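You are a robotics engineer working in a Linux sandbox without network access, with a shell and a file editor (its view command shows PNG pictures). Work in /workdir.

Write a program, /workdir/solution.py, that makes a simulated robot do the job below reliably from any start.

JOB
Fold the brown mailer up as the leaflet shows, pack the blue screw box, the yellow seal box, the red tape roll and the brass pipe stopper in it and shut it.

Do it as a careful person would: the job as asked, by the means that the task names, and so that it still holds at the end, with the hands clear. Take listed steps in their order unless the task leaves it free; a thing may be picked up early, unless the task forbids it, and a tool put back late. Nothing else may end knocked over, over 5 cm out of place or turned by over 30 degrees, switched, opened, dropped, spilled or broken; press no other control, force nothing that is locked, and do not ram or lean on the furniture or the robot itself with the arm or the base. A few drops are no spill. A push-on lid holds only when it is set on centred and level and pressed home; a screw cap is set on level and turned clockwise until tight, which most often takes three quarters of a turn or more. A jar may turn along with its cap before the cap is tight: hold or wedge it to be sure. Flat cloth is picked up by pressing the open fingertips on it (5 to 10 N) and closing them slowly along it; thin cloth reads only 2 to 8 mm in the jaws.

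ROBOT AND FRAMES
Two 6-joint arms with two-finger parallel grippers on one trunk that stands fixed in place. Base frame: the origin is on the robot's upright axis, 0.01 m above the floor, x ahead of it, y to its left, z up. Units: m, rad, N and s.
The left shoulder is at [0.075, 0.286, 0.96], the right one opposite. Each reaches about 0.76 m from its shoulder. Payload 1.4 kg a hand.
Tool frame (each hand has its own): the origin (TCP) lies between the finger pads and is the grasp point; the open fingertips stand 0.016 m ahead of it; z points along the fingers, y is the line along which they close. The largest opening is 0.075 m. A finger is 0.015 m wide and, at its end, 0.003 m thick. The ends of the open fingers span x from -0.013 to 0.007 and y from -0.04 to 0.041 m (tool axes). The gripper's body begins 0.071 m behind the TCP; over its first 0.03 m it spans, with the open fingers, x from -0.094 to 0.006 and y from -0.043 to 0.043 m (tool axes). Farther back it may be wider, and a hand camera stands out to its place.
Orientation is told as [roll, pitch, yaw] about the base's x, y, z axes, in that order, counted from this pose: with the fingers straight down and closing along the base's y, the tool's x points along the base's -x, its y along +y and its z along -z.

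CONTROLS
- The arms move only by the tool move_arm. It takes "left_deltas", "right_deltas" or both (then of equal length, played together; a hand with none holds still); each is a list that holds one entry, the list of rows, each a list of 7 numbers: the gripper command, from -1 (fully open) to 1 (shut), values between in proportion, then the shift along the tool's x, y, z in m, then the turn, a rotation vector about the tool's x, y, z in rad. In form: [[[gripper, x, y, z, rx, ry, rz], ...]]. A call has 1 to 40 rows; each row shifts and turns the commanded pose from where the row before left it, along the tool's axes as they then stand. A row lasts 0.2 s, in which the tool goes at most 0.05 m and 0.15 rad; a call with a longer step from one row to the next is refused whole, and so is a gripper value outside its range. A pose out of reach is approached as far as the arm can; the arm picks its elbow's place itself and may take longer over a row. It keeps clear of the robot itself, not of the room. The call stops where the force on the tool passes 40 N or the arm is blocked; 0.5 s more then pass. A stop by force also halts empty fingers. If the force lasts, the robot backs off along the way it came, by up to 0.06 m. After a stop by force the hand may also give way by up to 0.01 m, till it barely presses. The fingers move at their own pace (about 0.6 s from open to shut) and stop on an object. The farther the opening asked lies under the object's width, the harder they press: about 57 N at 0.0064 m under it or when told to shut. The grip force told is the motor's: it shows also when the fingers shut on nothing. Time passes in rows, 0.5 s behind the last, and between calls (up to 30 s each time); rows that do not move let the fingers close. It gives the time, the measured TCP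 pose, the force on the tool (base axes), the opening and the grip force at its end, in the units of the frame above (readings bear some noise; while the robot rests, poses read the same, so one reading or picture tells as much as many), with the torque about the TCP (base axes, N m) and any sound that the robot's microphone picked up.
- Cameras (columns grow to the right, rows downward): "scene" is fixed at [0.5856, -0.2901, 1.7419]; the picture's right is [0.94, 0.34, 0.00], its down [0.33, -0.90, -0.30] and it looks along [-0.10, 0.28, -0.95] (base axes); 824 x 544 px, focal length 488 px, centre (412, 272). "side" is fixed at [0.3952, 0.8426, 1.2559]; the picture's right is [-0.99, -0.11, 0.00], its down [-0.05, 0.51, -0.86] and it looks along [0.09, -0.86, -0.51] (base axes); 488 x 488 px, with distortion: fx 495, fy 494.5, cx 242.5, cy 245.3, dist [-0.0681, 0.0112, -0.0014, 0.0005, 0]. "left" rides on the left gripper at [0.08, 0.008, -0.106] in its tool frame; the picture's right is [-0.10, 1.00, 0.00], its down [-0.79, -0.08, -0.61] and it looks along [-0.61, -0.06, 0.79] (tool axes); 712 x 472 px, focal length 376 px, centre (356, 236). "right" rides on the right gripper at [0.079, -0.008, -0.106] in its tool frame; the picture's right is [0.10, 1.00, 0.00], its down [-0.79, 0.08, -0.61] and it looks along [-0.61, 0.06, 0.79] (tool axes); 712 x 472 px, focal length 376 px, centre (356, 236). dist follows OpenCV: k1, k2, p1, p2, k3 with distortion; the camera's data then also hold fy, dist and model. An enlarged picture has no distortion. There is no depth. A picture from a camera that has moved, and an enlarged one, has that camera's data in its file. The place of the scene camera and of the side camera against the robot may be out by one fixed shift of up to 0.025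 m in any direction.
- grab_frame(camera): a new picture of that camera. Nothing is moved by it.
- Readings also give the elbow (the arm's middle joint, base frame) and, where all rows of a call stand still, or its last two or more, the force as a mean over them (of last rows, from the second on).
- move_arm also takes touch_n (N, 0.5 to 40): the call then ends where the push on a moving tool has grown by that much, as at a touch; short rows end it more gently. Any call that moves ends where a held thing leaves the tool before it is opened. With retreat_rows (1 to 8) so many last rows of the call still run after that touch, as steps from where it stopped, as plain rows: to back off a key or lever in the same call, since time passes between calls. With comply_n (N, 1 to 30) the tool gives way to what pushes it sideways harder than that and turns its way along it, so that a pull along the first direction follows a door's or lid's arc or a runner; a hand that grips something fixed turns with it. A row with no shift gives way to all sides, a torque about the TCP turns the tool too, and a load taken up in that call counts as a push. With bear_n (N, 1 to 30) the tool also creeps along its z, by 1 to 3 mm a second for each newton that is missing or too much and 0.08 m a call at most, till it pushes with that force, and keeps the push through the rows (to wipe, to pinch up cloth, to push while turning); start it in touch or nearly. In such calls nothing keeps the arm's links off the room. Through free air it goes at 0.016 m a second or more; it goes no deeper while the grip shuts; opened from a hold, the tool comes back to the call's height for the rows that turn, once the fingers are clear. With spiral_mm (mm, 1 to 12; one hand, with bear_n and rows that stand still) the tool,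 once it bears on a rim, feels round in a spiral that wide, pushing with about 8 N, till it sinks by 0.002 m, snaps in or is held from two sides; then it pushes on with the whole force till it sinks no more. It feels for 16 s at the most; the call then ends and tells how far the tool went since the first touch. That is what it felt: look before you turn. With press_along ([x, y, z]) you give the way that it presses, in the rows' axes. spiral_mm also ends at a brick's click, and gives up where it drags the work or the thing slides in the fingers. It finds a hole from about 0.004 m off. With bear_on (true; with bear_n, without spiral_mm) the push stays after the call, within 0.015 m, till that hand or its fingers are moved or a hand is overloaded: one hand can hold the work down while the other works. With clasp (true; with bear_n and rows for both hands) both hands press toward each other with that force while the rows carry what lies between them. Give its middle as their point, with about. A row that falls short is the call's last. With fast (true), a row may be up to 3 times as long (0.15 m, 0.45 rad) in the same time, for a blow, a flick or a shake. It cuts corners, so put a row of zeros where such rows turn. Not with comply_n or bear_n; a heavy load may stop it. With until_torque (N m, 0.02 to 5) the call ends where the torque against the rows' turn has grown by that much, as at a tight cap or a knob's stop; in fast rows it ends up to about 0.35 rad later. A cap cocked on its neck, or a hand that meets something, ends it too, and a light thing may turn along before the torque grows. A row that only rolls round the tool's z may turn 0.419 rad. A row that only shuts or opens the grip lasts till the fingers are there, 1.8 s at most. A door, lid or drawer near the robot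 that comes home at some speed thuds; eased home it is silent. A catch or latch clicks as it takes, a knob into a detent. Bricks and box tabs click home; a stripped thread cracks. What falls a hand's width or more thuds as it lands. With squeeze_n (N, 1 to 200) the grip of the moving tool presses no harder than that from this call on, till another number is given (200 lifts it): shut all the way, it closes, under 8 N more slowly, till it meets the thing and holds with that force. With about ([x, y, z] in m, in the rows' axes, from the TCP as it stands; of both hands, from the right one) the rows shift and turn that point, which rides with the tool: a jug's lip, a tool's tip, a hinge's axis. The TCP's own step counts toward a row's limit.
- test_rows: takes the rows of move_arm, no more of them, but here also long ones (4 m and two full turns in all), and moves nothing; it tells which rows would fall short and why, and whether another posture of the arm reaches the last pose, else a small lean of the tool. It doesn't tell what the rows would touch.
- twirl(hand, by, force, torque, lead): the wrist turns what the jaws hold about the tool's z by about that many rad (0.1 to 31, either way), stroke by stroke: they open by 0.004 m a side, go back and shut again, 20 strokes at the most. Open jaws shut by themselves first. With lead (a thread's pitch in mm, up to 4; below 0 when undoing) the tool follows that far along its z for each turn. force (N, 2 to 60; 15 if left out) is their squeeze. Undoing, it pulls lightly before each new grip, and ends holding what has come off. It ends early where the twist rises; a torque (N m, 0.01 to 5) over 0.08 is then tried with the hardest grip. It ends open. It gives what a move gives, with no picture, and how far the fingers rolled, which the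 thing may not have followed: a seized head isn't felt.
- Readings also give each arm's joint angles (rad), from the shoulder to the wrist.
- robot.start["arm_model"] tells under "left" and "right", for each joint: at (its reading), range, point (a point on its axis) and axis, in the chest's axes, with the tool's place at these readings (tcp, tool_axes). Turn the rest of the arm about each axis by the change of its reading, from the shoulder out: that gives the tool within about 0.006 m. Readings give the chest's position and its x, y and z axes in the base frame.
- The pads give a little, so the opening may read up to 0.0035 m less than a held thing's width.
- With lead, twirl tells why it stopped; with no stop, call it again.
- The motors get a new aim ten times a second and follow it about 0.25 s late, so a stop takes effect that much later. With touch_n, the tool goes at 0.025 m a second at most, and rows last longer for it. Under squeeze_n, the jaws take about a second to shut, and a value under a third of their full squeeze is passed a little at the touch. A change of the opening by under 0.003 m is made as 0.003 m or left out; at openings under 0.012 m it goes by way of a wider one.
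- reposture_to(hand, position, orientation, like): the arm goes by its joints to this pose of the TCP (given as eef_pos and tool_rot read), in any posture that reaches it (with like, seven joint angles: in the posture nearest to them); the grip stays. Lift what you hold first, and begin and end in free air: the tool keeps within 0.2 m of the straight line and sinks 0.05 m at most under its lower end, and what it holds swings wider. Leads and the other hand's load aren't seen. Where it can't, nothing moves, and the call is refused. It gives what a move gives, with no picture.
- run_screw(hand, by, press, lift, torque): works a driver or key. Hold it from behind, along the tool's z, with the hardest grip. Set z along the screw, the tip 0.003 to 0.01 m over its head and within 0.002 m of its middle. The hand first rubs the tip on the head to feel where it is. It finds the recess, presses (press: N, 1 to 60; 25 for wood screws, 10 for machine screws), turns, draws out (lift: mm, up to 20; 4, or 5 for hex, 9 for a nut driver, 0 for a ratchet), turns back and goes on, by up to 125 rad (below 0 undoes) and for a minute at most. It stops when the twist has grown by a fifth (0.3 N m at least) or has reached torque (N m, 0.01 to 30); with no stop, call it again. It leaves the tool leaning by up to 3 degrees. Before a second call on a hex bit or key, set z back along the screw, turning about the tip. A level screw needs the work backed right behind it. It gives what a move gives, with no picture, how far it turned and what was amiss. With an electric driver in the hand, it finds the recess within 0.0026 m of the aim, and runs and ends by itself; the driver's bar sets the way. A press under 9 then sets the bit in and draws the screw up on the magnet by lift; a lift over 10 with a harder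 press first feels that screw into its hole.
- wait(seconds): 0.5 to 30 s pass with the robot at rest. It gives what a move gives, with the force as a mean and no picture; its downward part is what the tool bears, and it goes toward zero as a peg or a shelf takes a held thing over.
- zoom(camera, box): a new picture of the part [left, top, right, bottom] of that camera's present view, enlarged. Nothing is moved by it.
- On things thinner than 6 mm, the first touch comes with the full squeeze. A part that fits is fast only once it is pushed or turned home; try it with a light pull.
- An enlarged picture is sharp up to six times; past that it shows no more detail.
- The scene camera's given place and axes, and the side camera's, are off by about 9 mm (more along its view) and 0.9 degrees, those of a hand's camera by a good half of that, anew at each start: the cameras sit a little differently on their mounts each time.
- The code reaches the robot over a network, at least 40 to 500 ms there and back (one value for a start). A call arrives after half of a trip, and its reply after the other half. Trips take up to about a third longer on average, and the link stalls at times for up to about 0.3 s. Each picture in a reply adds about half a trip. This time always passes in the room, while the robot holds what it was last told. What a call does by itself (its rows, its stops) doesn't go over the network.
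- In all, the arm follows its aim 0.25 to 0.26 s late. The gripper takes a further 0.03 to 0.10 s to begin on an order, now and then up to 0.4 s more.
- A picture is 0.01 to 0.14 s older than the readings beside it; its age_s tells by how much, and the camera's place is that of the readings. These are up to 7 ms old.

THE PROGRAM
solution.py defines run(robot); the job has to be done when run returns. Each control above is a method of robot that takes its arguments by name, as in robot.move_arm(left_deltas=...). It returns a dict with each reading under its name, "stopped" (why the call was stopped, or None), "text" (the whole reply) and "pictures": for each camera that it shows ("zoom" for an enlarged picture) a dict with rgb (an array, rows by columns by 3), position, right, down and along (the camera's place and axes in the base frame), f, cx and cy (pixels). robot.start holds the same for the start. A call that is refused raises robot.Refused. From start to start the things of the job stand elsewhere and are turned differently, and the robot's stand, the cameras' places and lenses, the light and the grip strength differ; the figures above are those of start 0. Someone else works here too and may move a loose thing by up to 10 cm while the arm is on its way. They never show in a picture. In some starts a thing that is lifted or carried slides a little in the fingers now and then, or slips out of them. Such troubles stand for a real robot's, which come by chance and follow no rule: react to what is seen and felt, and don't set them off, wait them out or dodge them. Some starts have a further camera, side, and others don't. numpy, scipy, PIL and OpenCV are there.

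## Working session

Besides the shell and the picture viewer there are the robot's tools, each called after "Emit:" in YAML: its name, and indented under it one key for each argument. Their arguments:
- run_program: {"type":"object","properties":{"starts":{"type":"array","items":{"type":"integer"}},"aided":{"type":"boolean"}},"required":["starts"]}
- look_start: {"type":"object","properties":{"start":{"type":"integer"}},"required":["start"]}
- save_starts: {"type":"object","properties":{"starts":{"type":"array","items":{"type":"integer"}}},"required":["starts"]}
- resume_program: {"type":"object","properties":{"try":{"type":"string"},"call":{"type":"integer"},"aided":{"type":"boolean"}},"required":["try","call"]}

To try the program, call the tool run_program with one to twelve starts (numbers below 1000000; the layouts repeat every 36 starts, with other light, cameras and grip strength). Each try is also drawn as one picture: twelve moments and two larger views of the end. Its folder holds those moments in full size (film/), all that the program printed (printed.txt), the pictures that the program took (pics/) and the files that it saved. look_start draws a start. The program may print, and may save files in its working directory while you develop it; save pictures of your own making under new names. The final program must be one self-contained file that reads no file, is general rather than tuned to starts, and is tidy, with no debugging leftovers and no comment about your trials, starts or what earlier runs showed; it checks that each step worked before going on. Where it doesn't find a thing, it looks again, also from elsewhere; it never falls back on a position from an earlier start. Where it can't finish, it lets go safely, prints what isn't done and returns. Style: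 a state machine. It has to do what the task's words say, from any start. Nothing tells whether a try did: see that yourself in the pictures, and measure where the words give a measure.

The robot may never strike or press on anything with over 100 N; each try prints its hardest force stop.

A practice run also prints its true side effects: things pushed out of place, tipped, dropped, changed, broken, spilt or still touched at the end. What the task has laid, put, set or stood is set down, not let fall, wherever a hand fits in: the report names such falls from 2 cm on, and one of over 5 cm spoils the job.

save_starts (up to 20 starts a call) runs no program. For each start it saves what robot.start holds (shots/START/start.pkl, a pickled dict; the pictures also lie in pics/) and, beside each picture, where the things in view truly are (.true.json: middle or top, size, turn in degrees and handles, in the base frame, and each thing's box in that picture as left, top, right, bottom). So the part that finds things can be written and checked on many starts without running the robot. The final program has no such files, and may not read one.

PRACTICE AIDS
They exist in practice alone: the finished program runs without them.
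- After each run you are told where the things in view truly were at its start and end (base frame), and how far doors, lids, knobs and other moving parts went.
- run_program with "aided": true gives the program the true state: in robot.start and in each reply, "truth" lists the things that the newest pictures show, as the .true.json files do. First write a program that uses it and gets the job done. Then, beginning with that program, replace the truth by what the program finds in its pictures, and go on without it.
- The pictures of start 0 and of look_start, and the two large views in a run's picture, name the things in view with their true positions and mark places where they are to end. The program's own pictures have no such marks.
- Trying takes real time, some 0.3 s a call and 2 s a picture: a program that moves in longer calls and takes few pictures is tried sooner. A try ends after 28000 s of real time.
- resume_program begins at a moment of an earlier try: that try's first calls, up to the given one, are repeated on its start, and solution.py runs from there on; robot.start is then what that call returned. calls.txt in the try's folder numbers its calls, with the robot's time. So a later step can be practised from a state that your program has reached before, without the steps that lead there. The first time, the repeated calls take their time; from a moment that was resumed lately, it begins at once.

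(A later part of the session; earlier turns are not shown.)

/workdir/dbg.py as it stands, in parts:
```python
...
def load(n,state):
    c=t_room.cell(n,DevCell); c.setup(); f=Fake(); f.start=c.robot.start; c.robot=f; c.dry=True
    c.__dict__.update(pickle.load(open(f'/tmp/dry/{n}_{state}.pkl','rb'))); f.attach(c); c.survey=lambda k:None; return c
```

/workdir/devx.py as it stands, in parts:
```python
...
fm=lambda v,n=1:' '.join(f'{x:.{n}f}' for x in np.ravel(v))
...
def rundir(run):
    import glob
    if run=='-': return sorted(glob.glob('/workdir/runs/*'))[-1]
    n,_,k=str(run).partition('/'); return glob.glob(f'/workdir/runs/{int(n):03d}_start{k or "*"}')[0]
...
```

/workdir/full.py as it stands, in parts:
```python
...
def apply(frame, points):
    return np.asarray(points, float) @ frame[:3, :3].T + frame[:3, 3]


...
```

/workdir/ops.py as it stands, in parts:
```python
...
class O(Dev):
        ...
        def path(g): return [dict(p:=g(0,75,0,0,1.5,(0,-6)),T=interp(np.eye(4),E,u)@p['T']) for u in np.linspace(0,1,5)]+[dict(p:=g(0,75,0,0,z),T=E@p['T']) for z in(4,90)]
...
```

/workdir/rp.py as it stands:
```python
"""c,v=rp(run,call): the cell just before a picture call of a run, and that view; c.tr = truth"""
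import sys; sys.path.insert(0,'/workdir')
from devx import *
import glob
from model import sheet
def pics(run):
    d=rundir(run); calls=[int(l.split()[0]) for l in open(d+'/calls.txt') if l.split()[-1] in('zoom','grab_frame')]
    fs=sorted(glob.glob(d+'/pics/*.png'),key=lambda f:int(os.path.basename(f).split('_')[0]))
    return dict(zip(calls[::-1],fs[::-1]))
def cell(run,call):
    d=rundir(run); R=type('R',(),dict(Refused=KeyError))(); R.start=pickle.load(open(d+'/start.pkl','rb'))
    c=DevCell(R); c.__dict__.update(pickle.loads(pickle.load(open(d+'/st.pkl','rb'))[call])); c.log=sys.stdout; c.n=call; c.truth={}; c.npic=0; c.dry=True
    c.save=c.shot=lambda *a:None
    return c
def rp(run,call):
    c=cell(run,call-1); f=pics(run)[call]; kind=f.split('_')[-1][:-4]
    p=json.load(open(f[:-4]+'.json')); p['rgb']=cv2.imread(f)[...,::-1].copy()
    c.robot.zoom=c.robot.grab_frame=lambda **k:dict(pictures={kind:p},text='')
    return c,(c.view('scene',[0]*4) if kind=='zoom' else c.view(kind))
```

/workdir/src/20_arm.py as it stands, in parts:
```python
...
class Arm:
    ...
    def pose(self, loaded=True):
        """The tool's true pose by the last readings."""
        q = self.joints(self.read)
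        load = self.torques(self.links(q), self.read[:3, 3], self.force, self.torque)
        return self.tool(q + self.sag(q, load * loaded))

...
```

Emit:
run_program:
  starts: [39,41,37,40,64,66]
  aided: true

```text
start 39: the program ran to its end; ended at 1227 s after 427 calls; force stops 0; side effects: order tray was pushed out of place; picture: runs/094_start39/film.png
truly, at the start (base frame, m): brown mailer middle [0.297, 0.175, 0.756], turned -25.0 degrees; blue screw box middle [0.579, -0.061, 0.766], turned 146.0 degrees; brown mailer inside top [0.298, 0.178, 0.757], turned -25.0 degrees; yellow seal box middle [0.594, -0.144, 0.766], turned 146.0 degrees; red tape roll middle [0.67, -0.048, 0.766], turned 142.0 degrees; brass pipe stopper middle [0.616, 0.003, 0.768], turned 142.0 degrees; brown mailer front wall middle [0.259, 0.095, 0.756], turned to 0.0 degrees (shut 90.0, open 0.0); brown mailer right front ear middle [0.363, 0.046, 0.756], turned to -0.0 degrees (shut 90.0, open 0.0); brown mailer right outer wall middle [0.411, 0.121, 0.756], turned to -0.0 degrees (shut 90.0, open 0.0); brown mailer back wall middle [0.335, 0.255, 0.756], turned to -0.0 degrees (shut 90.0, open 0.0); brown mailer right wall top middle [0.443, 0.106, 0.756], turned to 0.0 degrees (shut 90.0, open 0.0); brown mailer right back ear middle [0.438, 0.205, 0.756], turned to 0.0 degrees (shut 90.0, open 0.0); brown mailer left front ear middle [0.155, 0.145, 0.756], turned to -0.0 degrees (shut 90.0, open 0.0); brown mailer left outer wall middle [0.183, 0.229, 0.756], turned to -0.0 degrees (shut 90.0, open 0.0); brown mailer right inner wall middle [0.475, 0.091, 0.756], turned to 0.0 degrees (shut 90.0, open 0.0); brown mailer left back ear middle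 [0.23, 0.303, 0.756], turned to 0.0 degrees (shut 90.0, open 0.0)
truly, at the end (base frame, m): brown mailer middle [0.372, 0.13, 0.756], turned -99.0 degrees; blue screw box middle [0.415, 0.153, 0.765], turned 80.0 degrees; brown mailer inside top [0.376, 0.13, 0.757], turned -99.0 degrees; yellow seal box middle [0.394, 0.085, 0.765], turned 171.0 degrees; red tape roll middle [0.376, 0.166, 0.765], turned 106.0 degrees; brass pipe stopper middle [0.357, 0.083, 0.77], turned 81.0 degrees; brown mailer left front ear middle [0.355, 0.224, 0.787], turned to 89.5 degrees (shut 90.0, open 0.0); brown mailer left wall top middle [0.387, 0.219, 0.821], turned to 88.2 degrees (shut 90.0, open 0.0); brown mailer left outer wall middle [0.387, 0.223, 0.789], turned to 89.6 degrees (shut 90.0, open 0.0); brown mailer left inner wall middle [0.386, 0.216, 0.789], turned to 91.2 degrees (shut 90.0, open 0.0); brown mailer left lid wing middle [0.446, 0.226, 0.876], turned to 0.4 degrees (shut 90.0, open 0.0); brown mailer front wall middle [0.316, 0.14, 0.788], turned to 89.3 degrees (shut 90.0, open 0.0); brown mailer left back ear middle [0.418, 0.214, 0.787], turned to 89.5 degrees (shut 90.0, open 0.0); brown mailer tuck flap middle [0.43, 0.121, 0.96], turned to 0.2 degrees (shut 90.0, open 0.0); brown mailer lid middle [0.429, 0.121, 0.876], turned to -0.5 degrees (shut 90.0, open 0.0); brown mailer back wall middle [0.428, 0.121, 0.789], turned to 89.5 degrees (shut 90.0, open 0.0)
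truly, parts that move: brown mailer front wall turns from 90 (shut) to 0 (open) degrees: 0 at the start, 0 to 147.1 on the way, 89.3 at the end; brown mailer right front ear turns from 90 (shut) to 0 (open) degrees: -0 at the start, -25 to 160 on the way, 89.5 at the end; brown mailer right outer wall turns from 90 (shut) to 0 (open) degrees: -0 at the start, -0.1 to 90.4 on the way, 89.6 at the end; brown mailer back wall turns from 90 (shut) to 0 (open) degrees: -0 at the start, -0.2 to 89.5 on the way, 89.5 at the end; brown mailer right wall top turns from 90 (shut) to 0 (open) degrees: 0 at the start, -3.1 to 89.8 on the way, 87.2 at the end; brown mailer right back ear turns from 90 (shut) to 0 (open) degrees: 0 at the start, 0 to 166.9 on the way, 89.5 at the end; brown mailer left front ear turns from 90 (shut) to 0 (open) degrees: -0 at the start, -25 to 159.4 on the way, 89.5 at the end; brown mailer left outer wall turns from 90 (shut) to 0 (open) degrees: -0 at the start, -0.2 to 90.4 on the way, 89.6 at the end
Setback in pack_goods: the right hand does not hold what it should
Setback in pack_goods: the brass pipe stopper is not to be seen
Setback in pack_goods: the brass pipe stopper is not to be seen
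Setback in pack_goods: the brass pipe stopper is not to be seen

start 41: the program ran to its end; ended at 1597 s after 498 calls; force stops 0; side effects: none; picture: runs/094_start41/film.png
truly, at the start (base frame, m): brown mailer middle [0.301, 0.061, 0.758], turned -64.0 degrees; blue screw box middle [0.519, -0.175, 0.768], turned 111.0 degrees; brown mailer inside top [0.304, 0.062, 0.759], turned -64.0 degrees; yellow seal box middle [0.482, -0.25, 0.768], turned 111.0 degrees; red tape roll middle [0.6, -0.217, 0.768], turned 107.0 degrees; brass pipe stopper middle [0.586, -0.144, 0.77], turned 107.0 degrees; brown mailer front wall middle [0.222, 0.021, 0.758], turned to 0.0 degrees (shut 90.0, open 0.0); brown mailer left front ear middle [0.171, 0.124, 0.758], turned to -0.0 degrees (shut 90.0, open 0.0); brown mailer left outer wall middle [0.245, 0.173, 0.758], turned to -0.0 degrees (shut 90.0, open 0.0); brown mailer back wall middle [0.381, 0.1, 0.758], turned to -0.0 degrees (shut 90.0, open 0.0); brown mailer right front ear middle [0.274, -0.081, 0.758], turned to -0.0 degrees (shut 90.0, open 0.0); brown mailer right outer wall middle [0.357, -0.052, 0.758], turned to -0.0 degrees (shut 90.0, open 0.0); brown mailer left wall top middle [0.229, 0.205, 0.758], turned to 0.0 degrees (shut 90.0, open 0.0); brown mailer left back ear middle [0.328, 0.203, 0.758], turned to 0.0 degrees (shut 90.0, open 0.0); brown mailer right back ear middle [0.431, -0.003, 0.758], turned to 0.0 degrees (shut 90.0, open 0.0); brown mailer right wall top middle [0.373, -0.084, 0.758], turned to 0.0 degrees (shut 90.0, open 0.0)
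truly, at the end (base frame, m): brown mailer middle [0.347, 0.039, 0.758], turned -99.0 degrees; blue screw box middle [0.377, 0.079, 0.767], turned 171.0 degrees; brown mailer inside top [0.351, 0.038, 0.759], turned -99.0 degrees; yellow seal box middle [0.366, -0.008, 0.767], turned 174.0 degrees; red tape roll middle [0.325, 0.042, 0.767], turned 89.0 degrees; brass pipe stopper middle [0.385, 0.033, 0.769], turned 51.0 degrees; brown mailer left front ear middle [0.329, 0.133, 0.789], turned to 89.5 degrees (shut 90.0, open 0.0); brown mailer left wall top middle [0.36, 0.128, 0.823], turned to 87.9 degrees (shut 90.0, open 0.0); brown mailer left outer wall middle [0.361, 0.131, 0.791], turned to 89.6 degrees (shut 90.0, open 0.0); brown mailer left inner wall middle [0.36, 0.124, 0.791], turned to 91.5 degrees (shut 90.0, open 0.0); brown mailer left lid wing middle [0.36, 0.114, 0.797], turned to 103.2 degrees (shut 90.0, open 0.0); brown mailer left back ear middle [0.391, 0.123, 0.789], turned to 89.5 degrees (shut 90.0, open 0.0); brown mailer front wall middle [0.29, 0.048, 0.79], turned to 89.4 degrees (shut 90.0, open 0.0); brown mailer tuck flap middle [0.293, 0.047, 0.789], turned to 88.2 degrees (shut 90.0, open 0.0); brown mailer lid middle [0.347, 0.039, 0.821], turned to 91.4 degrees (shut 90.0, open 0.0)
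truly, parts that move: brown mailer front wall turns from 90 (shut) to 0 (open) degrees: 0 at the start, 0 to 147.6 on the way, 89.4 at the end; brown mailer left front ear turns from 90 (shut) to 0 (open) degrees: -0 at the start, -26.7 to 159.2 on the way, 89.5 at the end; brown mailer left outer wall turns from 90 (shut) to 0 (open) degrees: -0 at the start, -0.1 to 90.5 on the way, 89.6 at the end; brown mailer back wall turns from 90 (shut) to 0 (open) degrees: -0 at the start, -0.1 to 91 on the way, 91 at the end; brown mailer right front ear turns from 90 (shut) to 0 (open) degrees: -0 at the start, -26.7 to 160.6 on the way, 89.5 at the end; brown mailer right outer wall turns from 90 (shut) to 0 (open) degrees: -0 at the start, -1.6 to 90.5 on the way, 89.6 at the end; brown mailer left wall top turns from 90 (shut) to 0 (open) degrees: 0 at the start, -3.8 to 89.3 on the way, 87.9 at the end; brown mailer left back ear turns from 90 (shut) to 0 (open) degrees: 0 at the start, 0 to 166.5 on the way, 89.5 at the end
The mailer is folded, packed and shut.

start 37: the program ran to its end; ended at 189 s after 62 calls; force stops 0; side effects: none; picture: runs/094_start37/film.png
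truly, at the start (base frame, m): brown mailer middle [0.246, 0.128, 0.746], turned -75.0 degrees; blue screw box middle [0.552, -0.145, 0.757], turned 165.0 degrees; brown mailer inside top [0.249, 0.129, 0.748], turned -75.0 degrees; yellow seal box middle [0.592, -0.22, 0.757], turned 165.0 degrees; red tape roll middle [0.634, -0.105, 0.757], turned 161.0 degrees; brass pipe stopper middle [0.567, -0.073, 0.759], turned 161.0 degrees; brown mailer back wall middle [0.332, 0.152, 0.746], turned to -0.0 degrees (shut 90.0, open 0.0); brown mailer right back ear middle [0.361, 0.041, 0.746], turned to 0.0 degrees (shut 90.0, open 0.0); brown mailer right outer wall middle [0.279, 0.007, 0.746], turned to -0.0 degrees (shut 90.0, open 0.0); brown mailer lid middle [0.416, 0.175, 0.746], turned to -0.0 degrees (shut 90.0, open 0.0); brown mailer right lid wing middle [0.444, 0.073, 0.746], turned to 0.0 degrees (shut 90.0, open 0.0); brown mailer right wall top middle [0.289, -0.028, 0.746], turned to 0.0 degrees (shut 90.0, open 0.0); brown mailer right inner wall middle [0.298, -0.062, 0.746], turned to 0.0 degrees (shut 90.0, open 0.0); brown mailer front wall middle [0.16, 0.104, 0.746], turned to 0.0 degrees (shut 90.0, open 0.0); brown mailer left back ear middle [0.299, 0.262, 0.746], turned to 0.0 degrees (shut 90.0, open 0.0); brown mailer right front ear middle [0.192, -0.006, 0.746], turned to -0.0 degrees (shut 90.0, open 0.0)
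truly, at the end (base frame, m): brown mailer middle [0.246, 0.128, 0.746], turned -75.0 degrees; blue screw box middle [0.552, -0.145, 0.757], turned 165.0 degrees; brown mailer inside top [0.249, 0.129, 0.748], turned -75.0 degrees; yellow seal box middle [0.592, -0.22, 0.757], turned 165.0 degrees; red tape roll middle [0.634, -0.105, 0.757], turned 161.0 degrees; brass pipe stopper middle [0.567, -0.073, 0.759], turned 161.0 degrees; brown mailer left inner wall middle [0.193, 0.318, 0.746], turned to 0.0 degrees (shut 90.0, open 0.0); brown mailer left wall top middle [0.202, 0.284, 0.746], turned to 0.0 degrees (shut 90.0, open 0.0); brown mailer left outer wall middle [0.212, 0.25, 0.746], turned to -0.0 degrees (shut 90.0, open 0.0); brown mailer left front ear middle [0.13, 0.216, 0.746], turned to -0.0 degrees (shut 90.0, open 0.0); brown mailer left back ear middle [0.299, 0.262, 0.746], turned to 0.0 degrees (shut 90.0, open 0.0); brown mailer left lid wing middle [0.387, 0.277, 0.746], turned to 0.0 degrees (shut 90.0, open 0.0); brown mailer front wall middle [0.16, 0.104, 0.746], turned to 0.0 degrees (shut 90.0, open 0.0); brown mailer back wall middle [0.332, 0.152, 0.746], turned to -0.0 degrees (shut 90.0, open 0.0); brown mailer lid middle [0.416, 0.175, 0.746], turned to -0.0 degrees (shut 90.0, open 0.0)
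truly, parts that move: brown mailer back wall turns from 90 (shut) to 0 (open) degrees: -0 at the start, -0 to -0 on the way, -0 at the end; brown mailer right back ear turns from 90 (shut) to 0 (open) degrees: 0 at the start, 0 to 0 on the way, 0 at the end; brown mailer right outer wall turns from 90 (shut) to 0 (open) degrees: -0 at the start, -0 to -0 on the way, -0 at the end; brown mailer lid turns from 90 (shut) to 0 (open) degrees: -0 at the start, -0 to -0 on the way, -0 at the end; brown mailer right lid wing turns from 90 (shut) to 0 (open) degrees: 0 at the start, 0 to 0 on the way, 0 at the end; brown mailer right wall top turns from 90 (shut) to 0 (open) degrees: 0 at the start, 0 to 0 on the way, 0 at the end; brown mailer right inner wall turns from 90 (shut) to 0 (open) degrees: 0 at the start, 0 to 0 on the way, 0 at the end; brown mailer front wall turns from 90 (shut) to 0 (open) degrees: 0 at the start, 0 to 0 on the way, 0 at the end
Setback in find_blank: the blank was moved, or the hands saw too little of it
Setback in find_blank: the blank was moved, or the hands saw too little of it
Setback in find_blank: the blank was moved, or the hands saw too little of it
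Setback in find_blank: the blank was moved, or the hands saw too little of it

start 40: the program ran to its end; ended at 448 s after 175 calls; force stops 0; side effects: none; picture: runs/094_start40/film.png
truly, at the start (base frame, m): brown mailer middle [0.328, 0.239, 0.754], turned -35.0 degrees; blue screw box middle [0.665, 0.049, 0.764], turned -95.0 degrees; brown mailer inside top [0.33, 0.242, 0.755], turned -35.0 degrees; yellow seal box middle [0.731, 0.101, 0.764], turned -95.0 degrees; red tape roll middle [0.611, 0.122, 0.764], turned -99.0 degrees; brass pipe stopper middle [0.592, 0.05, 0.766], turned -99.0 degrees; brown mailer front wall middle [0.277, 0.166, 0.754], turned to 0.0 degrees (shut 90.0, open 0.0); brown mailer back wall middle [0.38, 0.311, 0.754], turned to -0.0 degrees (shut 90.0, open 0.0); brown mailer left outer wall middle [0.225, 0.311, 0.754], turned to -0.0 degrees (shut 90.0, open 0.0); brown mailer left front ear middle [0.184, 0.234, 0.754], turned to -0.0 degrees (shut 90.0, open 0.0); brown mailer left back ear middle [0.285, 0.377, 0.754], turned to 0.0 degrees (shut 90.0, open 0.0); brown mailer right outer wall middle [0.431, 0.166, 0.754], turned to -0.0 degrees (shut 90.0, open 0.0); brown mailer left wall top middle [0.196, 0.332, 0.754], turned to 0.0 degrees (shut 90.0, open 0.0); brown mailer right front ear middle [0.371, 0.101, 0.754], turned to -0.0 degrees (shut 90.0, open 0.0); brown mailer right back ear middle [0.473, 0.244, 0.754], turned to 0.0 degrees (shut 90.0, open 0.0); brown mailer right wall top middle [0.46, 0.145, 0.754], turned to 0.0 degrees (shut 90.0, open 0.0)
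truly, at the end (base frame, m): brown mailer middle [0.329, 0.159, 0.754], turned -44.0 degrees; blue screw box middle [0.665, 0.049, 0.764], turned -95.0 degrees; brown mailer inside top [0.331, 0.162, 0.755], turned -44.0 degrees; yellow seal box middle [0.731, 0.101, 0.764], turned -95.0 degrees; red tape roll middle [0.611, 0.122, 0.764], turned -99.0 degrees; brass pipe stopper middle [0.592, 0.05, 0.766], turned -99.0 degrees; brown mailer left inner wall middle [0.186, 0.295, 0.754], turned to 0.0 degrees (shut 90.0, open 0.0); brown mailer left wall top middle [0.211, 0.271, 0.754], turned to 0.0 degrees (shut 90.0, open 0.0); brown mailer left outer wall middle [0.237, 0.246, 0.754], turned to 0.0 degrees (shut 90.0, open 0.0); brown mailer left back ear middle [0.306, 0.302, 0.754], turned to 0.1 degrees (shut 90.0, open 0.0); brown mailer left lid wing middle [0.374, 0.36, 0.754], turned to 0.4 degrees (shut 90.0, open 0.0); brown mailer left front ear middle [0.185, 0.175, 0.754], turned to 0.0 degrees (shut 90.0, open 0.0); brown mailer back wall middle [0.39, 0.224, 0.754], turned to -0.0 degrees (shut 90.0, open 0.0); brown mailer lid middle [0.45, 0.287, 0.754], turned to 0.0 degrees (shut 90.0, open 0.0); brown mailer front wall middle [0.268, 0.095, 0.754], turned to 0.0 degrees (shut 90.0, open 0.0); brown mailer tuck flap middle [0.508, 0.348, 0.754], turned to 0.0 degrees (shut 90.0, open 0.0)
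truly, parts that move: brown mailer front wall turns from 90 (shut) to 0 (open) degrees: 0 at the start, 0 to 0 on the way, 0 at the end; brown mailer back wall turns from 90 (shut) to 0 (open) degrees: -0 at the start, -0 to -0 on the way, -0 at the end; brown mailer left outer wall turns from 90 (shut) to 0 (open) degrees: -0 at the start, -0 to -0 on the way, 0 at the end; brown mailer left front ear turns from 90 (shut) to 0 (open) degrees: -0 at the start, -0 to -0 on the way, 0 at the end; brown mailer left back ear turns from 90 (shut) to 0 (open) degrees: 0 at the start, 0 to 0.1 on the way, 0.1 at the end; brown mailer right outer wall turns from 90 (shut) to 0 (open) degrees: -0 at the start, -0 to -0 on the way, 0 at the end; brown mailer left wall top turns from 90 (shut) to 0 (open) degrees: 0 at the start, 0 to 0 on the way, 0 at the end; brown mailer right front ear turns from 90 (shut) to 0 (open) degrees: -0 at the start, -0 to -0 on the way, 0 at the end
Setback in calibrate_arms: the blank was moved, or the hands saw too little of it
Setback in calibrate_arms: the blank was moved, or the hands saw too little of it
Setback in calibrate_arms: the blank was moved, or the hands saw too little of it
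Setback in calibrate_arms: the blank was moved, or the hands saw too little of it

start 64: the program ran to its end; ended at 1849 s after 589 calls; force stops 0; side effects: none; picture: runs/094_start64/film.png
truly, at the start (base frame, m): brown mailer middle [0.338, 0.215, 0.749], turned -26.0 degrees; blue screw box middle [0.598, -0.052, 0.76], turned -145.0 degrees; brown mailer inside top [0.34, 0.219, 0.751], turned -26.0 degrees; yellow seal box middle [0.68, -0.069, 0.76], turned -145.0 degrees; red tape roll middle [0.619, 0.036, 0.76], turned -149.0 degrees; brass pipe stopper middle [0.551, 0.005, 0.762], turned -149.0 degrees; brown mailer back wall middle [0.377, 0.295, 0.749], turned to -0.0 degrees (shut 90.0, open 0.0); brown mailer front wall middle [0.3, 0.135, 0.749], turned to 0.0 degrees (shut 90.0, open 0.0); brown mailer left outer wall middle [0.225, 0.27, 0.749], turned to -0.0 degrees (shut 90.0, open 0.0); brown mailer left back ear middle [0.273, 0.344, 0.749], turned to 0.0 degrees (shut 90.0, open 0.0); brown mailer left front ear middle [0.197, 0.186, 0.749], turned to -0.0 degrees (shut 90.0, open 0.0); brown mailer right outer wall middle [0.452, 0.16, 0.749], turned to -0.0 degrees (shut 90.0, open 0.0); brown mailer left wall top middle [0.192, 0.285, 0.749], turned to 0.0 degrees (shut 90.0, open 0.0); brown mailer right back ear middle [0.48, 0.244, 0.749], turned to 0.0 degrees (shut 90.0, open 0.0); brown mailer right front ear middle [0.404, 0.086, 0.749], turned to -0.0 degrees (shut 90.0, open 0.0); brown mailer lid middle [0.415, 0.374, 0.749], turned to -0.0 degrees (shut 90.0, open 0.0)
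truly, at the end (base frame, m): brown mailer middle [0.386, 0.074, 0.749], turned -98.0 degrees; blue screw box middle [0.411, 0.119, 0.759], turned 171.0 degrees; yellow seal box middle [0.414, 0.039, 0.759], turned -95.0 degrees; red tape roll middle [0.359, 0.04, 0.759], turned 155.0 degrees; brass pipe stopper middle [0.365, 0.125, 0.761], turned -128.0 degrees; brown mailer left front ear middle [0.367, 0.168, 0.781], turned to 89.5 degrees (shut 90.0, open 0.0); brown mailer left wall top middle [0.398, 0.164, 0.815], turned to 84.8 degrees (shut 90.0, open 0.0); brown mailer left outer wall middle [0.399, 0.167, 0.782], turned to 89.6 degrees (shut 90.0, open 0.0); brown mailer left inner wall middle [0.398, 0.16, 0.783], turned to 94.5 degrees (shut 90.0, open 0.0); brown mailer left lid wing middle [0.398, 0.15, 0.789], turned to 103.2 degrees (shut 90.0, open 0.0); brown mailer front wall middle [0.33, 0.082, 0.782], turned to 89.3 degrees (shut 90.0, open 0.0); brown mailer tuck flap middle [0.333, 0.082, 0.781], turned to 88.3 degrees (shut 90.0, open 0.0); brown mailer lid middle [0.387, 0.074, 0.812], turned to 91.3 degrees (shut 90.0, open 0.0)
truly, parts that move: brown mailer back wall turns from 90 (shut) to 0 (open) degrees: -0 at the start, -0.1 to 91.1 on the way, 91.1 at the end; brown mailer front wall turns from 90 (shut) to 0 (open) degrees: 0 at the start, 0 to 147.3 on the way, 89.3 at the end; brown mailer left outer wall turns from 90 (shut) to 0 (open) degrees: -0 at the start, -0.1 to 90.5 on the way, 89.6 at the end; brown mailer left back ear turns from 90 (shut) to 0 (open) degrees: 0 at the start, 0 to 167.6 on the way, 89.5 at the end; brown mailer left front ear turns from 90 (shut) to 0 (open) degrees: -0 at the start, -25.6 to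 159.1 on the way, 89.5 at the end; brown mailer right outer wall turns from 90 (shut) to 0 (open) degrees: -0 at the start, -0.2 to 90.4 on the way, 89.6 at the end; brown mailer left wall top turns from 90 (shut) to 0 (open) degrees: 0 at the start, -3.8 to 86.5 on the way, 84.8 at the end; brown mailer right back ear turns from 90 (shut) to 0 (open) degrees: 0 at the start, 0 to 150.7 on the way, 89.5 at the end
Setback in lock_right_wall: the back wall does not come upright
Setback in return_tray: the tray did not come along
Setback in return_tray: the right hand does not hold what it should
The mailer is folded, packed and shut.

start 66: the program crashed; ended at 371 s after 137 calls; force stops 0; side effects: none; picture: runs/094_start66/film.png
truly, at the start (base frame, m): brown mailer middle [0.319, 0.12, 0.753], turned -70.0 degrees; blue screw box middle [0.576, -0.108, 0.763], turned -114.0 degrees; brown mailer inside top [0.322, 0.121, 0.754], turned -70.0 degrees; yellow seal box middle [0.656, -0.08, 0.763], turned -114.0 degrees; red tape roll middle [0.549, -0.021, 0.763], turned -118.0 degrees; brass pipe stopper middle [0.507, -0.083, 0.765], turned -118.0 degrees; brown mailer front wall middle [0.235, 0.09, 0.753], turned to 0.0 degrees (shut 90.0, open 0.0); brown mailer left outer wall middle [0.276, 0.238, 0.753], turned to -0.0 degrees (shut 90.0, open 0.0); brown mailer back wall middle [0.402, 0.15, 0.753], turned to -0.0 degrees (shut 90.0, open 0.0); brown mailer left front ear middle [0.197, 0.198, 0.753], turned to -0.0 degrees (shut 90.0, open 0.0); brown mailer left back ear middle [0.362, 0.258, 0.753], turned to 0.0 degrees (shut 90.0, open 0.0); brown mailer left wall top middle [0.263, 0.272, 0.753], turned to 0.0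 degrees (shut 90.0, open 0.0); brown mailer right outer wall middle [0.362, 0.002, 0.753], turned to -0.0 degrees (shut 90.0, open 0.0); brown mailer left inner wall middle [0.251, 0.305, 0.753], turned to 0.0 degrees (shut 90.0, open 0.0); brown mailer right front ear middle [0.276, -0.018, 0.753], turned to -0.0 degrees (shut 90.0, open 0.0); brown mailer right back ear middle [0.44, 0.042, 0.753], turned to 0.0 degrees (shut 90.0, open 0.0)
truly, at the end (base frame, m): brown mailer middle [0.32, 0.136, 0.753], turned -60.0 degrees; blue screw box middle [0.58, -0.11, 0.763], turned -114.0 degrees; brown mailer inside top [0.323, 0.138, 0.755], turned -60.0 degrees; yellow seal box middle [0.66, -0.083, 0.763], turned -114.0 degrees; red tape roll middle [0.553, -0.023, 0.763], turned -118.0 degrees; brass pipe stopper middle [0.511, -0.084, 0.765], turned -118.0 degrees; brown mailer left inner wall middle [0.233, 0.287, 0.785], turned to 71.3 degrees (shut 90.0, open 0.0); brown mailer left wall top middle [0.239, 0.276, 0.754], turned to 1.3 degrees (shut 90.0, open 0.0); brown mailer left outer wall middle [0.257, 0.245, 0.753], turned to 0.7 degrees (shut 90.0, open 0.0); brown mailer left front ear middle [0.186, 0.192, 0.754], turned to -0.0 degrees (shut 90.0, open 0.0); brown mailer left back ear middle [0.338, 0.28, 0.753], turned to 0.0 degrees (shut 90.0, open 0.0); brown mailer left lid wing middle [0.42, 0.317, 0.753], turned to 0.1 degrees (shut 90.0, open 0.0); brown mailer front wall middle [0.243, 0.092, 0.754], turned to 0.9 degrees (shut 90.0, open 0.0); brown mailer back wall middle [0.397, 0.181, 0.753], turned to -0.0 degrees (shut 90.0, open 0.0); brown mailer lid middle [0.473, 0.225, 0.753], turned to 0.3 degrees (shut 90.0, open 0.0)
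truly, parts that move: brown mailer front wall turns from 90 (shut) to 0 (open) degrees: 0 at the start, 0 to 1.1 on the way, 0.9 at the end; brown mailer left outer wall turns from 90 (shut) to 0 (open) degrees: -0 at the start, -0.1 to 0.7 on the way, 0.7 at the end; brown mailer back wall turns from 90 (shut) to 0 (open) degrees: -0 at the start, -0 to -0 on the way, -0 at the end; brown mailer left front ear turns from 90 (shut) to 0 (open) degrees: -0 at the start, -0 to -0 on the way, -0 at the end; brown mailer left back ear turns from 90 (shut) to 0 (open) degrees: 0 at the start, 0 to 0.2 on the way, 0 at the end; brown mailer left wall top turns from 90 (shut) to 0 (open) degrees: 0 at the start, -0.1 to 11.5 on the way, 1.3 at the end; brown mailer right outer wall turns from 90 (shut) to 0 (open) degrees: -0 at the start, -0 to -0 on the way, 0 at the end; brown mailer left inner wall turns from 90 (shut) to 0 (open) degrees: 0 at the start, 0 to 122.3 on the way, 71.3 at the end
Setback in lift_edges: the blank is not where it was
Traceback (most recent call last):
  File "solution.py", line 5, in run
    go(c,'find_blank',4)
    ~~^^^^^^^^^^^^^^^^^^
  File "/workdir/devx.py", line 127, in go
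    try: c.work(getattr(c,state))
         ~~~~~~^^^^^^^^^^^^^^^^^^
  File "/workdir/full.py", line 2185, in work
    state, self.tries = state(), 0
                        ~~~~~^^
  File "/workdir/full.py", line 2059, in lift_edges
    self.stand(name, RAISED)
    ~~~~~~~~~~^^^^^^^^^^^^^^
  File "/workdir/full.py", line 2054, in stand
    self.bend(name, *bent_to)
    ~~~~~~~~~^^^^^^^^^^^^^^^^
TypeError: Folder.bend() missing 2 required positional arguments: 'turned' and 'top'
```

```bash
cd /workdir; for r in 37 40; do echo "#### $r"; cut -c1-130 runs/094_start$r/log.txt | grep -v "travel err\|   at " | head -34; done; echo "#### 66"; cut -c1-130 runs/094_start66/log.txt | grep -v "travel err"
```

```text
#### 37
== 0 find_blank
V0 c4 0.85/420 d 4 5 6 0 | 
V1 c16 0.85/424 d 0 6 8 -2 | 
survey [3, 1] 0.1 241 138 748 -73 0.5 0.5 0.2 | 0.0 0.0 0.0 |
!! 16 the blank was moved, or the hands saw too little of it
S2 c17 failed  @11 17 -2 y-2 t0
== 17 find_blank
V3 c19 0.85/422 d 0 6 8 -2 | 
V4 c31 0.85/419 d -0 4 7 -2 | 
survey [3, 1] 0.1 238 134 749 -73 0.4 0.6 0.4 | 0.0 0.0 0.0 |
!! 31 the blank was moved, or the hands saw too little of it
S5 c32 failed  @11 15 -3 y-2 t0
== 32 find_blank
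V6 c34 0.85/421 d -0 4 7 -2 | 
V7 c46 0.85/421 d -1 6 7 -2 | 
survey [3, 1] 0.1 242 137 750 -72 0.5 0.6 0.3 | 0.0 0.0 0.0 |
!! 46 the blank was moved, or the hands saw too little of it
S8 c47 failed  @10 16 -4 y-3 t0
== 47 find_blank
V9 c49 0.84/417 d -1 6 7 -2 | 
V10 c61 0.85/426 d -0 6 8 -2 | 
survey [3, 1] 0.1 241 138 749 -72 0.4 0.4 0.3 | 0.0 0.0 0.0 |
!! 61 the blank was moved, or the hands saw too little of it
S11 c62 failed  @11 17 -3 y-3 t0
#### 40
== 0 find_blank
V0 c4 0.92/457 d 0 -0 4 0 | 
V1 c20 0.93/463 d -0 -1 2 0 | 
survey [3, 2] 0.1 314 238 752 -35 0.5 0.6 0.4 | 0.1 0.2 0.7 |
== 23 centre_blank
V2 c24 0.94/486 d -0 0 0 -0 | 
bring 315 238 -35 -> 315 158 -44 1.00
slide 1 0.31 (array([-60., 175.]), -15) (array([195.,   0.]), -30)
 lag 6 -9 15 | -2 -10 17 |
 lag 3 2 15 | -1 1 17 |
 lag 3 2 16 | -1 1 17 |
V3 c38 0.93/490 d -9 10 0 1 | 
slide 1 0.31 (array([-60., 175.]), -15) (array([195.,   0.]), -15)
 lag 4 -8 16 | -3 -11 18 |
 lag 2 0 18 | -1 -1 17 |
V4 c51 0.93/494 d -0 1 -0 1 | 
== 51 calibrate_arms
V5 c53 0.93/492 d 0 -0 0 0 | 
V6 c81 0.93/490 d -1 1 -3 0 | 
survey [6, 4] 0.0 315 162 756 -44 0.6 0.4 0.4 | 0.6 0.6 0.5 |
!! 81 the blank was moved, or the hands saw too little of it
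S7 c82 failed  @9 11 -2 y-0 t0
== 82 calibrate_arms
V8 c84 0.93/490 d -1 1 -3 0 | 
V9 c112 0.93/491 d 0 3 -5 1 | 
survey [6, 4] 0.1 315 159 757 -44 0.5 0.4 0.2 | 0.9 1.4 1.0 |
!! 112 the blank was moved, or the hands saw too little of it
S10 c113 failed  @10 12 -3 y0 t0
== 113 calibrate_arms
V11 c115 0.93/491 d 0 3 -5 1 | 
V12 c143 0.93/493 d -1 2 -3 0 | 
survey [6, 4] 0.0 315 161 756 -44 0.4 0.7 0.2 | 0.8 1.0 0.9 |
!! 143 the blank was moved, or the hands saw too little of it
S13 c144 failed  @9 12 -2 y-0 t0
#### 66
== 0 find_blank
V0 c4 0.98/552 d 3 -1 12 1 | 
V1 c20 0.99/555 d 3 0 9 -0 | 
survey [3, 3] 0.1 318 122 753 -69 0.3 0.6 0.2 | 0.4 0.7 0.4 |
== 23 centre_blank
V2 c24 0.98/554 d 0 -0 -0 0 | 
bring 318 122 -69 -> 305 142 -50 1.00
slide 1 0.31 (array([-60., 175.]), -15) (array([195.,   0.]), -15)
 lag -11 7 14 | 23 18 21 |
 lag 3 -5 15 | 13 5 18 |
 lag 10 -8 16 | 3 1 15 |
V3 c38 0.97/511 d 2 8 0 -2 | 
slide 1 0.31 (array([-60., 175.]), -15) (array([195.,   0.]), -15)
 lag -15 0 18 | 2 2 20 |
 lag -1 -3 15 | 4 1 17 |
 lag 4 -1 15 | 4 1 17 |
V4 c52 0.97/491 d -1 -0 0 0 | 
== 52 calibrate_arms
V5 c54 0.96/487 d -0 -0 0 -0 | 
V6 c80 0.97/488 d 2 -1 1 0 | 
survey [6, 5] 0.1 305 142 753 -50 0.4 0.1 0.2 | 0.4 1.0 0.4 |
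choose left 1 0 0 0 0 ease 0.39
choose right 1 0 0 0 0 ease 0.23
== 91 lift_edges
V7 c92 0.98/495 d 0 0 0 -0 | 
bring 305 142 -50 -> 315 142 -62 0.15
slide 1 0.31 (array([-60., 175.]), -15) (array([195.,   0.]), -15)
 lag 32 -14 24 | -9 -12 15 |
 lag 4 3 18 | 4 5 16 |
 lag -3 5 16 | 6 7 16 |
V8 c106 0.96/541 d 6 1 0 0 | 
choose left 1 30 -165 0 0 ease 0.15
V9 c108 0.89/135 d -1 -0 -1 -0 | 
V10 c116 0.92/163 d 2 2 0 0 liw=16/56 | liw17
V11 c118 0.97/550 d 2 -1 1 0 | liw17
choose left 1 30 -165 0 0 ease 0.15
V12 c120 0.88/133 d -2 0 -1 -0 | liw17
V13 c128 0.47/80 d -2 1 0 2 liw=0/0 | liw71
V14 c130 0.91/510 d -1 2 1 2 | liw71
choose left 1 30 -165 0 0 ease 0.15
V15 c132 0.47/72 d -2 1 -1 -0 | liw71
!! 132 the blank is not where it was
   at lift_edges stand lift
S16 c133 failed liw71 @2 -1 -0 y-1 t0
== 136 lift_edges
V17 c137 0.96/543 d 0 -0 0 0 liw=73/56 | liw71
```

```bash
cd /workdir && sed -n '/== .* bring_tray/,$p' runs/094_start39/log.txt | grep -v "travel err\|^ lag" | cut -c1-200 | head -40; echo; echo '#### 64'; grep -v "travel err\|^ lag" runs/094_start64/log.txt | sed -n '/== .* lift_edges/,$p' | grep -v "^V[0-9]* c[0-9]* 0.[89][0-9]/[0-9]* d [-0-9 ]* |" | cut -c1-170
```

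```text
== 319 bring_tray
V52 c322 0.90/537 d -2 2 -0 -1 | lwt88
bring 418 102 -82 -> 365 122 -102 0.10
tow 1 left 0 0.46
V53 c339 0.84/373 d -4 -4 0 -0 | lwt88
tray 622 -103 -> 492 -55 right 0 0.23
== 346 pack_goods
V54 c347 0.86/382 d 0 -0 -0 -0 | lwt88
grip blue screw box right 22 56 32 55.2 d -1 -2 0
S55 c358 set [-32.  35.   0.] 23 lwt88 @-6 5 -1 y1 t0 blue:-29 38 9/-1/0
V56 c361 0.86/381 d -0 1 -0 -0 | lwt88
grip yellow seal box left 38 36 52 35.3 d 0 0 0
S57 c370 set [42. 25.  0.] 3 riw92 rwt87 @-6 4 -1 y1 t0 blue:-29 38 9/-1/0 yellow:43 25 9/1/0
V58 c372 0.85/379 d 0 0 -0 0 | lwt88
grip red tape roll right 22 47 47 45.5 d -3 -4 0
S59 c383 set [-36.5 -12.5   0. ] 1 lwt88 @-6 4 -1 y1 t0 blue:-29 39 9/-1/0 yellow:43 26 9/1/0 red:-36 -1 9/25/0
V60 c386 0.85/375 d -0 0 0 -0 | lwt88
grip brass pipe stopper right 22 26 26 18.4 d 1 -3 0
  c395 STOP stopped in row 13 (right hand): the held thing left the tool; the commanded pose is now the measured one
!! 396 the right hand does not hold what it should
   at pack_goods pack expect
S61 c397 failed riw92 rwt87 @-5 8 -1 y3 t0 blue:-29 39 9/-1/0 yellow:41 29 9/0/0 red:-36 -2 9/25/0 brass:49 -7 14/0/90
== 400 pack_goods
V62 c401 0.85/378 d 0 4 0 2 | lwt88
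!! 408 the brass pipe stopper is not to be seen
   at pack_goods
S63 c409 failed lwt88 @-5 4 -1 y1 t0 blue:-29 39 9/-1/0 yellow:41 29 9/0/0 red:-36 -2 9/25/0 brass:49 -7 14/0/90
== 409 pack_goods
V64 c410 0.85/381 d 0 -0 0 0 | lwt88
!! 417 the brass pipe stopper is not to be seen
   at pack_goods
S65 c418 failed lwt88 @-5 4 -1 y1 t0 blue:-29 39 9/-1/0 yellow:41 29 9/0/0 red:-36 -2 9/25/0 brass:49 -7 14/0/90
== 418 pack_goods
V66 c419 0.85/380 d -0 -0 -0 -0 | lwt88
!! 426 the brass pipe stopper is not to be seen
   at pack_goods
S67 c427 failed lwt88 @-5 4 -1 y1 t0 blue:-29 39 9/-1/0 yellow:41 29 9/0/0 red:-36 -2 9/25/0 brass:49 -7 14/0/90

#### 64
== 114 lift_edges
choose left 1 20 -165 0 0 ease 0.26
V10 c125 0.93/132 d 0 1 0 0 liw=24/56 | liw23
choose right -1 10 165 0 0 ease 0.41
V13 c137 0.90/194 d 1 -0 1 0 riw=24/55 | liw23 riw23
choose left 1 -10 -90 80 0 ease 0.20
V16 c149 0.98/251 d 0 -1 1 -0 lbe=21/45 | lbe21 liw23
choose left -1 0 90 80 0 ease 0.31
V19 c161 0.97/202 d -2 -1 1 0 rbe=27/45 | rbe26 riw23
choose left -1 0 30 -56 0 ease 0.24
V22 c174 0.91/155 d -1 0 0 0 fw=23/36 | fw23 rbe26 riw23
== 174 stand_flaps
choose left 1 -7 -90 80 0 ease 0.24
S24 c183 bent fw23 lbe168 liw23 rbe26 @15 8 -3 y-1 t0
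V25 c185 0.95/270 d 11 3 -0 -1 lbe=101/41 | fw23 lbe100 liw23 rbe26
bring 352 120 -62 -> 365 142 -44 0.19
slide 1 0.26 (array([-60., 175.]), -15) (array([130.,   0.]), -15)
slide 1 0.26 (array([-60., 175.]), -15) (array([130.,   0.]), -15)
slide 1 0.26 (array([-60., 175.]), -15) (array([130.,   0.]), -15)
slide 1 0.26 (array([-60., 175.]), -15) (array([130.,   0.]), -15)
choose left -1 14 55 -56 0 ease 0.18
S31 c243 bent fw147 lbe100 lfe-26 rbe26 rfe-26 riw23 @7 5 -3 y-0 t0
V32 c245 0.84/168 d 0 -6 0 0 fw=86/18 | fw87 lbe100 lfe-11 rbe26 rfe-11 riw23
bring 361 142 -45 -> False 0.06
choose left 1 35 90 80 0 ease 0.04
S34 c255 bent fw75 lbe100 rbe151 rfe-12 riw23 @-10 3 -3 y-1 t0
V35 c257 0.90/238 d -23 -3 -1 -1 rbe=90/53 | fw75 lbe100 rfe-12 riw23
== 257 crease_back_wall
bring 342 158 -46 -> 345 142 -38 0.16
tow 1 left 0 0.50
choose left -1 -31 90 80 0 ease 0.12
V38 c275 0.95/723 d -3 0 0 -0 bw=45/27 | bw44 fw86 lbe100 lfe-11 liw23
== 275 turn_front_ears
bring 348 142 -38 -> 415 100 -84 1.00
tow 1 left 0 0.50
tow 1 left 0 0.53
choose left 1 -90 -90 -58 23 ease 0.19 | -1 40 125 5
S42 c301 swung fw88 lbe100 lfe159 rfe-12 riw23 @3 9 -3 y-0 t0
V43 c303 0.78/355 d 1 0 0 0 lfe=95/16 | fw87 lbe100 lfe94 rfe-12 riw23
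choose right -1 100 90 -58 23 ease 0.23 | -1 -20 -125 5
S45 c316 swung lbe100 lfe94 liw23 rfe160 @3 7 -3 y-1 t0
V46 c318 0.71/280 d -0 -3 -0 -0 rfe=96/15 | fw87 lbe100 lfe94 liw23 rfe95
V47 c322 0.93/697 d -0 1 0 -0 fw=91/116 | fw87 lbe100 lfe94 liw23
== 322 lock_right_wall
V48 c323 0.93/698 d -0 0 -0 -0 bw=41/24 | fw87 lbe100 lfe94 liw23
choose left -1 -39 -90 80 0 ease 0.22 | -1 42 93 30 | -1 30 165 0
V49 c327 0.87/426 d -1 -2 0 0 bw=87/12 | bw87 fw88 lfe95 liw23
V50 c329 0.89/449 d 0 -1 0 -0 bw=86/17 | bw85 lfe95 liw23
V51 c331 0.89/466 d -0 -1 0 -0 bw=84/20 | bw82 lfe95 liw23
!! 331 the back wall does not come upright
   at lock_right_wall hold_back
S52 c332 failed bw82 lfe95 liw23 @4 7 -1 y-1 t2
== 335 lock_right_wall
V53 c336 0.90/682 d 2 -7 -1 -0 bw=41/24 | fw87 lfe92 liw23
choose left -1 -43 -90 80 0 ease 0.19 | -1 42 93 30 | -1 30 165 0
V54 c340 0.88/405 d -1 -2 -0 1 bw=90/13 | fw87 lfe92 liw23
S55 c347 raised lfe92 riw16 row76 rwt-2 @3 8 -4 y0 t0
  c352 STOP stopped in row 3 (right hand): the held thing left the tool; the commanded pose is now the measured one
S56 c355 roll riw123 rwt53 @2 8 -4 y1 t0
  c359 heard click, click
S57 c362 press [-10.3 -64.3  65.8] [ -2.4   0.6 -26.6]  @2 8 -4 y0 t0
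== 366 lock_left_wall
choose right -1 39 93 10 0 ease 0.23 | 1 -45 -93 30 | 1 -30 -165 0
S59 c378 raised liw8 low83 lwt-4 @1 9 -0 y-0 t2
  c382 STOP stopped in row 40 (left hand): the held thing left the tool; the commanded pose is now the measured one
  c383 STOP stopped in row 5 (left hand): the held thing left the tool; the commanded pose is now the measured one
  c384 STOP stopped in row 1 (left hand): the held thing left the tool; the commanded pose is now the measured one
S60 c387 roll liw124 lwt50 riw92 @3 9 -3 y-0 t0
S61 c394 press [-7.1 64.7 69.4] [ -3.3   3.3 -21.1] liw104 lwt71 riw92 @3 9 -3 y-0 t0
  c397 heard click, click
S62 c400 press [-7.7 64.8 68.6] [ -0.9  -0.2 -21.8] liw99 lwt82 riw92 @3 9 -3 y-0 t0
== 404 bring_tray
bring 403 98 -82 -> False 0.03
bring 403 98 -82 -> False 0.03
bring 403 98 -82 -> False 0.03
bring 403 98 -82 -> 365 268 -45 0.12
tow 1 left 0 0.53
tray 635 -63 -> 475 33 right 0 0.26
== 445 pack_goods
grip blue screw box left 22 32 56 31.2 d -0 -1 0
S66 c457 set [-44.  23.   0.] 18 liw94 lwt86 rwt87 @8 6 -3 y-0 t0 blue:-45 21 10/-3/0
grip yellow seal box left 30 52 36 50.8 d -1 -3 0
S68 c470 set [34. 33.  0.] 15 riw92 rwt87 @8 6 -3 y-0 t0 blue:-45 21 10/-3/0 yellow:33 32 10/1/0
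grip red tape roll left 22 47 47 45.2 d -0 0 0
S70 c483 set [ 36.5 -17.5   0. ] 1 riw92 rwt87 @8 6 -3 y-0 t0 blue:-45 21 10/-3/0 yellow:33 32 10/1/0 red:36 -21 10/-17/0
grip brass pipe stopper left 30 26 26 24.4 d -1 -3 0
S72 c496 set [-47.  -29.4   0. ] 12 liw94 lwt86 rwt87 @8 6 -3 y-0 t0 blue:-45 20 10/-3/0 yellow:33 31 10/1/0 red:35 -21 10/-17/0 brass:-47 -26 12/-30/0
== 496 return_tray
tray 478 29 -> 635 -63 right 0 0.26
!! 506 the tray did not come along
   at return_tray draw_tray
S73 c507 failed liw94 lwt86 rwt87 @8 6 -3 y-0 t0 blue:-45 20 10/-3/0 yellow:33 31 10/1/0 red:35 -21 10/-17/0 brass:-47 -26 12/-30/0
== 507 return_tray
tray 615 -43 -> 635 -63 right 0 0.26
!! 511 the right hand does not hold what it should
   at return_tray draw_tray draw take expect
S74 c513 failed liw94 lwt86 riw92 rwt87 @8 6 -3 y-0 t0 blue:-45 20 10/-3/0 yellow:33 31 10/1/0 red:35 -21 10/-17/0 brass:-47 -26 12/-30/0
== 517 return_tray
== 518 fold_right_wing
bring 362 268 -45 -> 390 66 -80 0.15
tow 1 left 0 0.49
choose right 1 -48 82 57 108 ease 0.17 | -1 20 -55 -56
S77 c530 sweep liw94 lwt85 rlw172 rwt87 @4 7 -3 y-1 t0 blue:-46 19 10/-1/0 yellow:31 33 10/3/0 red:38 -21 10/-17/0 brass:-46 -27 12/-30/0
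== 534 fold_tuck
choose right -1 54 45 57 175 ease 0.21 | -1 20 -55 -56
S79 c544 tuck liw94 lwt85 rlw102 rwt87 tf74 @3 8 -3 y-1 t0 blue:-45 19 10/0/0 yellow:31 33 10/3/0 red:38 -21 10/-17/0 brass:-45 -28 12/-29/0
V80 c550 0.85/588 d -1 0 0 1 tf=50/47 | liw94 lwt85 tf42
== 550 shut_box
bring 388 68 -79 -> 380 82 -98 0.25
tow 1 left 0 0.49
choose left -1 48 -82 57 108 ease 0.25 | 1 -20 55 -56 | -1 44 25 57
S83 c563 sweep llw172 lwt85 riw93 rwt87 tf42 @-0 8 -3 y-0 t0 blue:-46 19 10/-1/0 yellow:31 33 10/3/0 red:38 -21 10/-17/0 brass:-46 -28 12/-29/0
tuck -1 44 0.37
S84 c571 V liw94 llw172 lwt85 l3 rlw102 rwt87 tf115 @1 9 -2 y1 t0 blue:-46 20 9/-1/0 yellow:31 33 9/3/0 red:38 -21 9/-17/0 brass:-45 -28 11/-30/0
  c574 STOP stopped in row 13 (right hand): the held thing left the tool; the commanded pose is now the measured one
S85 c576 lower [6.  0.4 3.9] llw103 lwt85 l54 riw93 rlw102 rwt87 tf112 @1 10 -3 y1 t0 blue:-46 20 10/-1/0 yellow:32 33 10/3/0 red:39 -21 10/-17/0 brass:-46 -28 12/-30/0
S86 c578 lower lwt85 l91 riw93 rlw102 rwt87 tf88 @10 8 -3 y-0 t0 blue:-48 18 10/-1/0 yellow:31 33 10/3/0 red:37 -22 10/-17/0 brass:-48 -28 12/-30/0
== 579 seat_lid
choose left -1 0 0 -30 65 ease 0.36
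S88 c586 home [-1.5 -0.2 -2.5] [  1.4   0.7 -14. ] liw94 llw103 lwt85 l91 rlw102 rwt87 tf88 @2 8 -3 y-1 t0 blue:-48 18 10/-1/0 yellow:31 33 10/3/0 red:37 -22 10/-17/0 bra
V89 c589 0.61/282 d 1 0 0 -0 | liw94 llw103 lwt85 l91 tf88
V90 c589 0.51/220 d 1 -0 -0 -0 | liw94 llw103 lwt85 l91 tf88
V91 c589 0.57/245 d -0 0 0 -0 | liw94 llw103 lwt85 l91 tf88
V92 c589 0.53/231 d 1 -0 0 -0 | liw94 llw103 lwt85 l91 tf88
V93 c589 0.63/343 d 1 0 -0 -0 | liw94 llw103 lwt85 l91 tf88
```

```bash
cd /workdir && python3 - <<'E'
import sys; sys.path.insert(0,'/workdir')
from rp import *
P=pics('94/39'); print({k:os.path.basename(v) for k,v in sorted(P.items()) if 384<k<410})
st=pickle.load(open(rundir('94/39')+'/st.pkl','rb')); calls=open(rundir('94/39')+'/calls.txt').read().split('\n')
for k in range(389,397):
    s=pickle.loads(st[k]); a=s['arms']['right']
    print(calls[k-1][:28],'F',fm(a.force,0),'w',fm(a.width),'tip',fm(apply(inv(s['place'])@a.pose(),a.tip),1))
ims=[cv2.imread(P[k]) for k in (387,389,402,404,407) if k in P]
ims=[cv2.resize(i,(712,472)) for i in ims]
while len(ims)%2: ims.append(ims[0]*0)
cv2.imwrite('pics/m.png',np.vstack([np.hstack(ims[i:i+2]) for i in range(0,len(ims),2)]))
E
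grep -h "^grip" runs/0[89]*/log.txt | grep brass
```

```text
{386: '437_zoom.png', 387: '438_zoom.png', 389: '440_right.png', 397: '448_zoom.png', 401: '452_zoom.png', 402: '453_zoom.png', 403: '454_scene.png', 404: '455_side.png', 405: '456_zoom.png', 407: '458_right.png', 409: '460_zoom.png'}
389 1144.4 s grab_frame F -2 -2 -1 w 74.5 tip 207.0 36.6 135.5
390 1148.8 s move_arm F -2 -1 0 w 47.5 tip 78.2 152.7 54.2
391 1150.4 s move_arm F -1 0 -0 w 47.5 tip 77.5 155.9 9.2
392 1153.2 s move_arm F 0 0 0 w 18.4 tip 77.9 156.2 8.0
393 1155.6 s move_arm F 0 -0 -1 w 18.4 tip 97.3 155.7 96.9
394 1163.7 s move_arm F 1 2 0 w 17.9 tip 46.4 -38.7 107.6
395 1167.3 s move_arm F 0 1 2 w 0.0 tip 47.1 -22.6 7.5
396 1168.2 s move_arm F -0 -1 0 w 0.0 tip 49.5 -22.6 6.9
grip brass pipe stopper right 22 26 26 19.7 d -1 -3 0
grip brass pipe stopper right 38 26 26 19.3 d -1 -5 0
grip brass pipe stopper right 30 26 26 24.2 d 1 -6 0
grip brass pipe stopper right 22 26 26 18.4 d 1 -3 0
grip brass pipe stopper right 38 26 26 24.4 d -1 -1 0
grip brass pipe stopper left 30 26 26 24.4 d -1 -3 0
```

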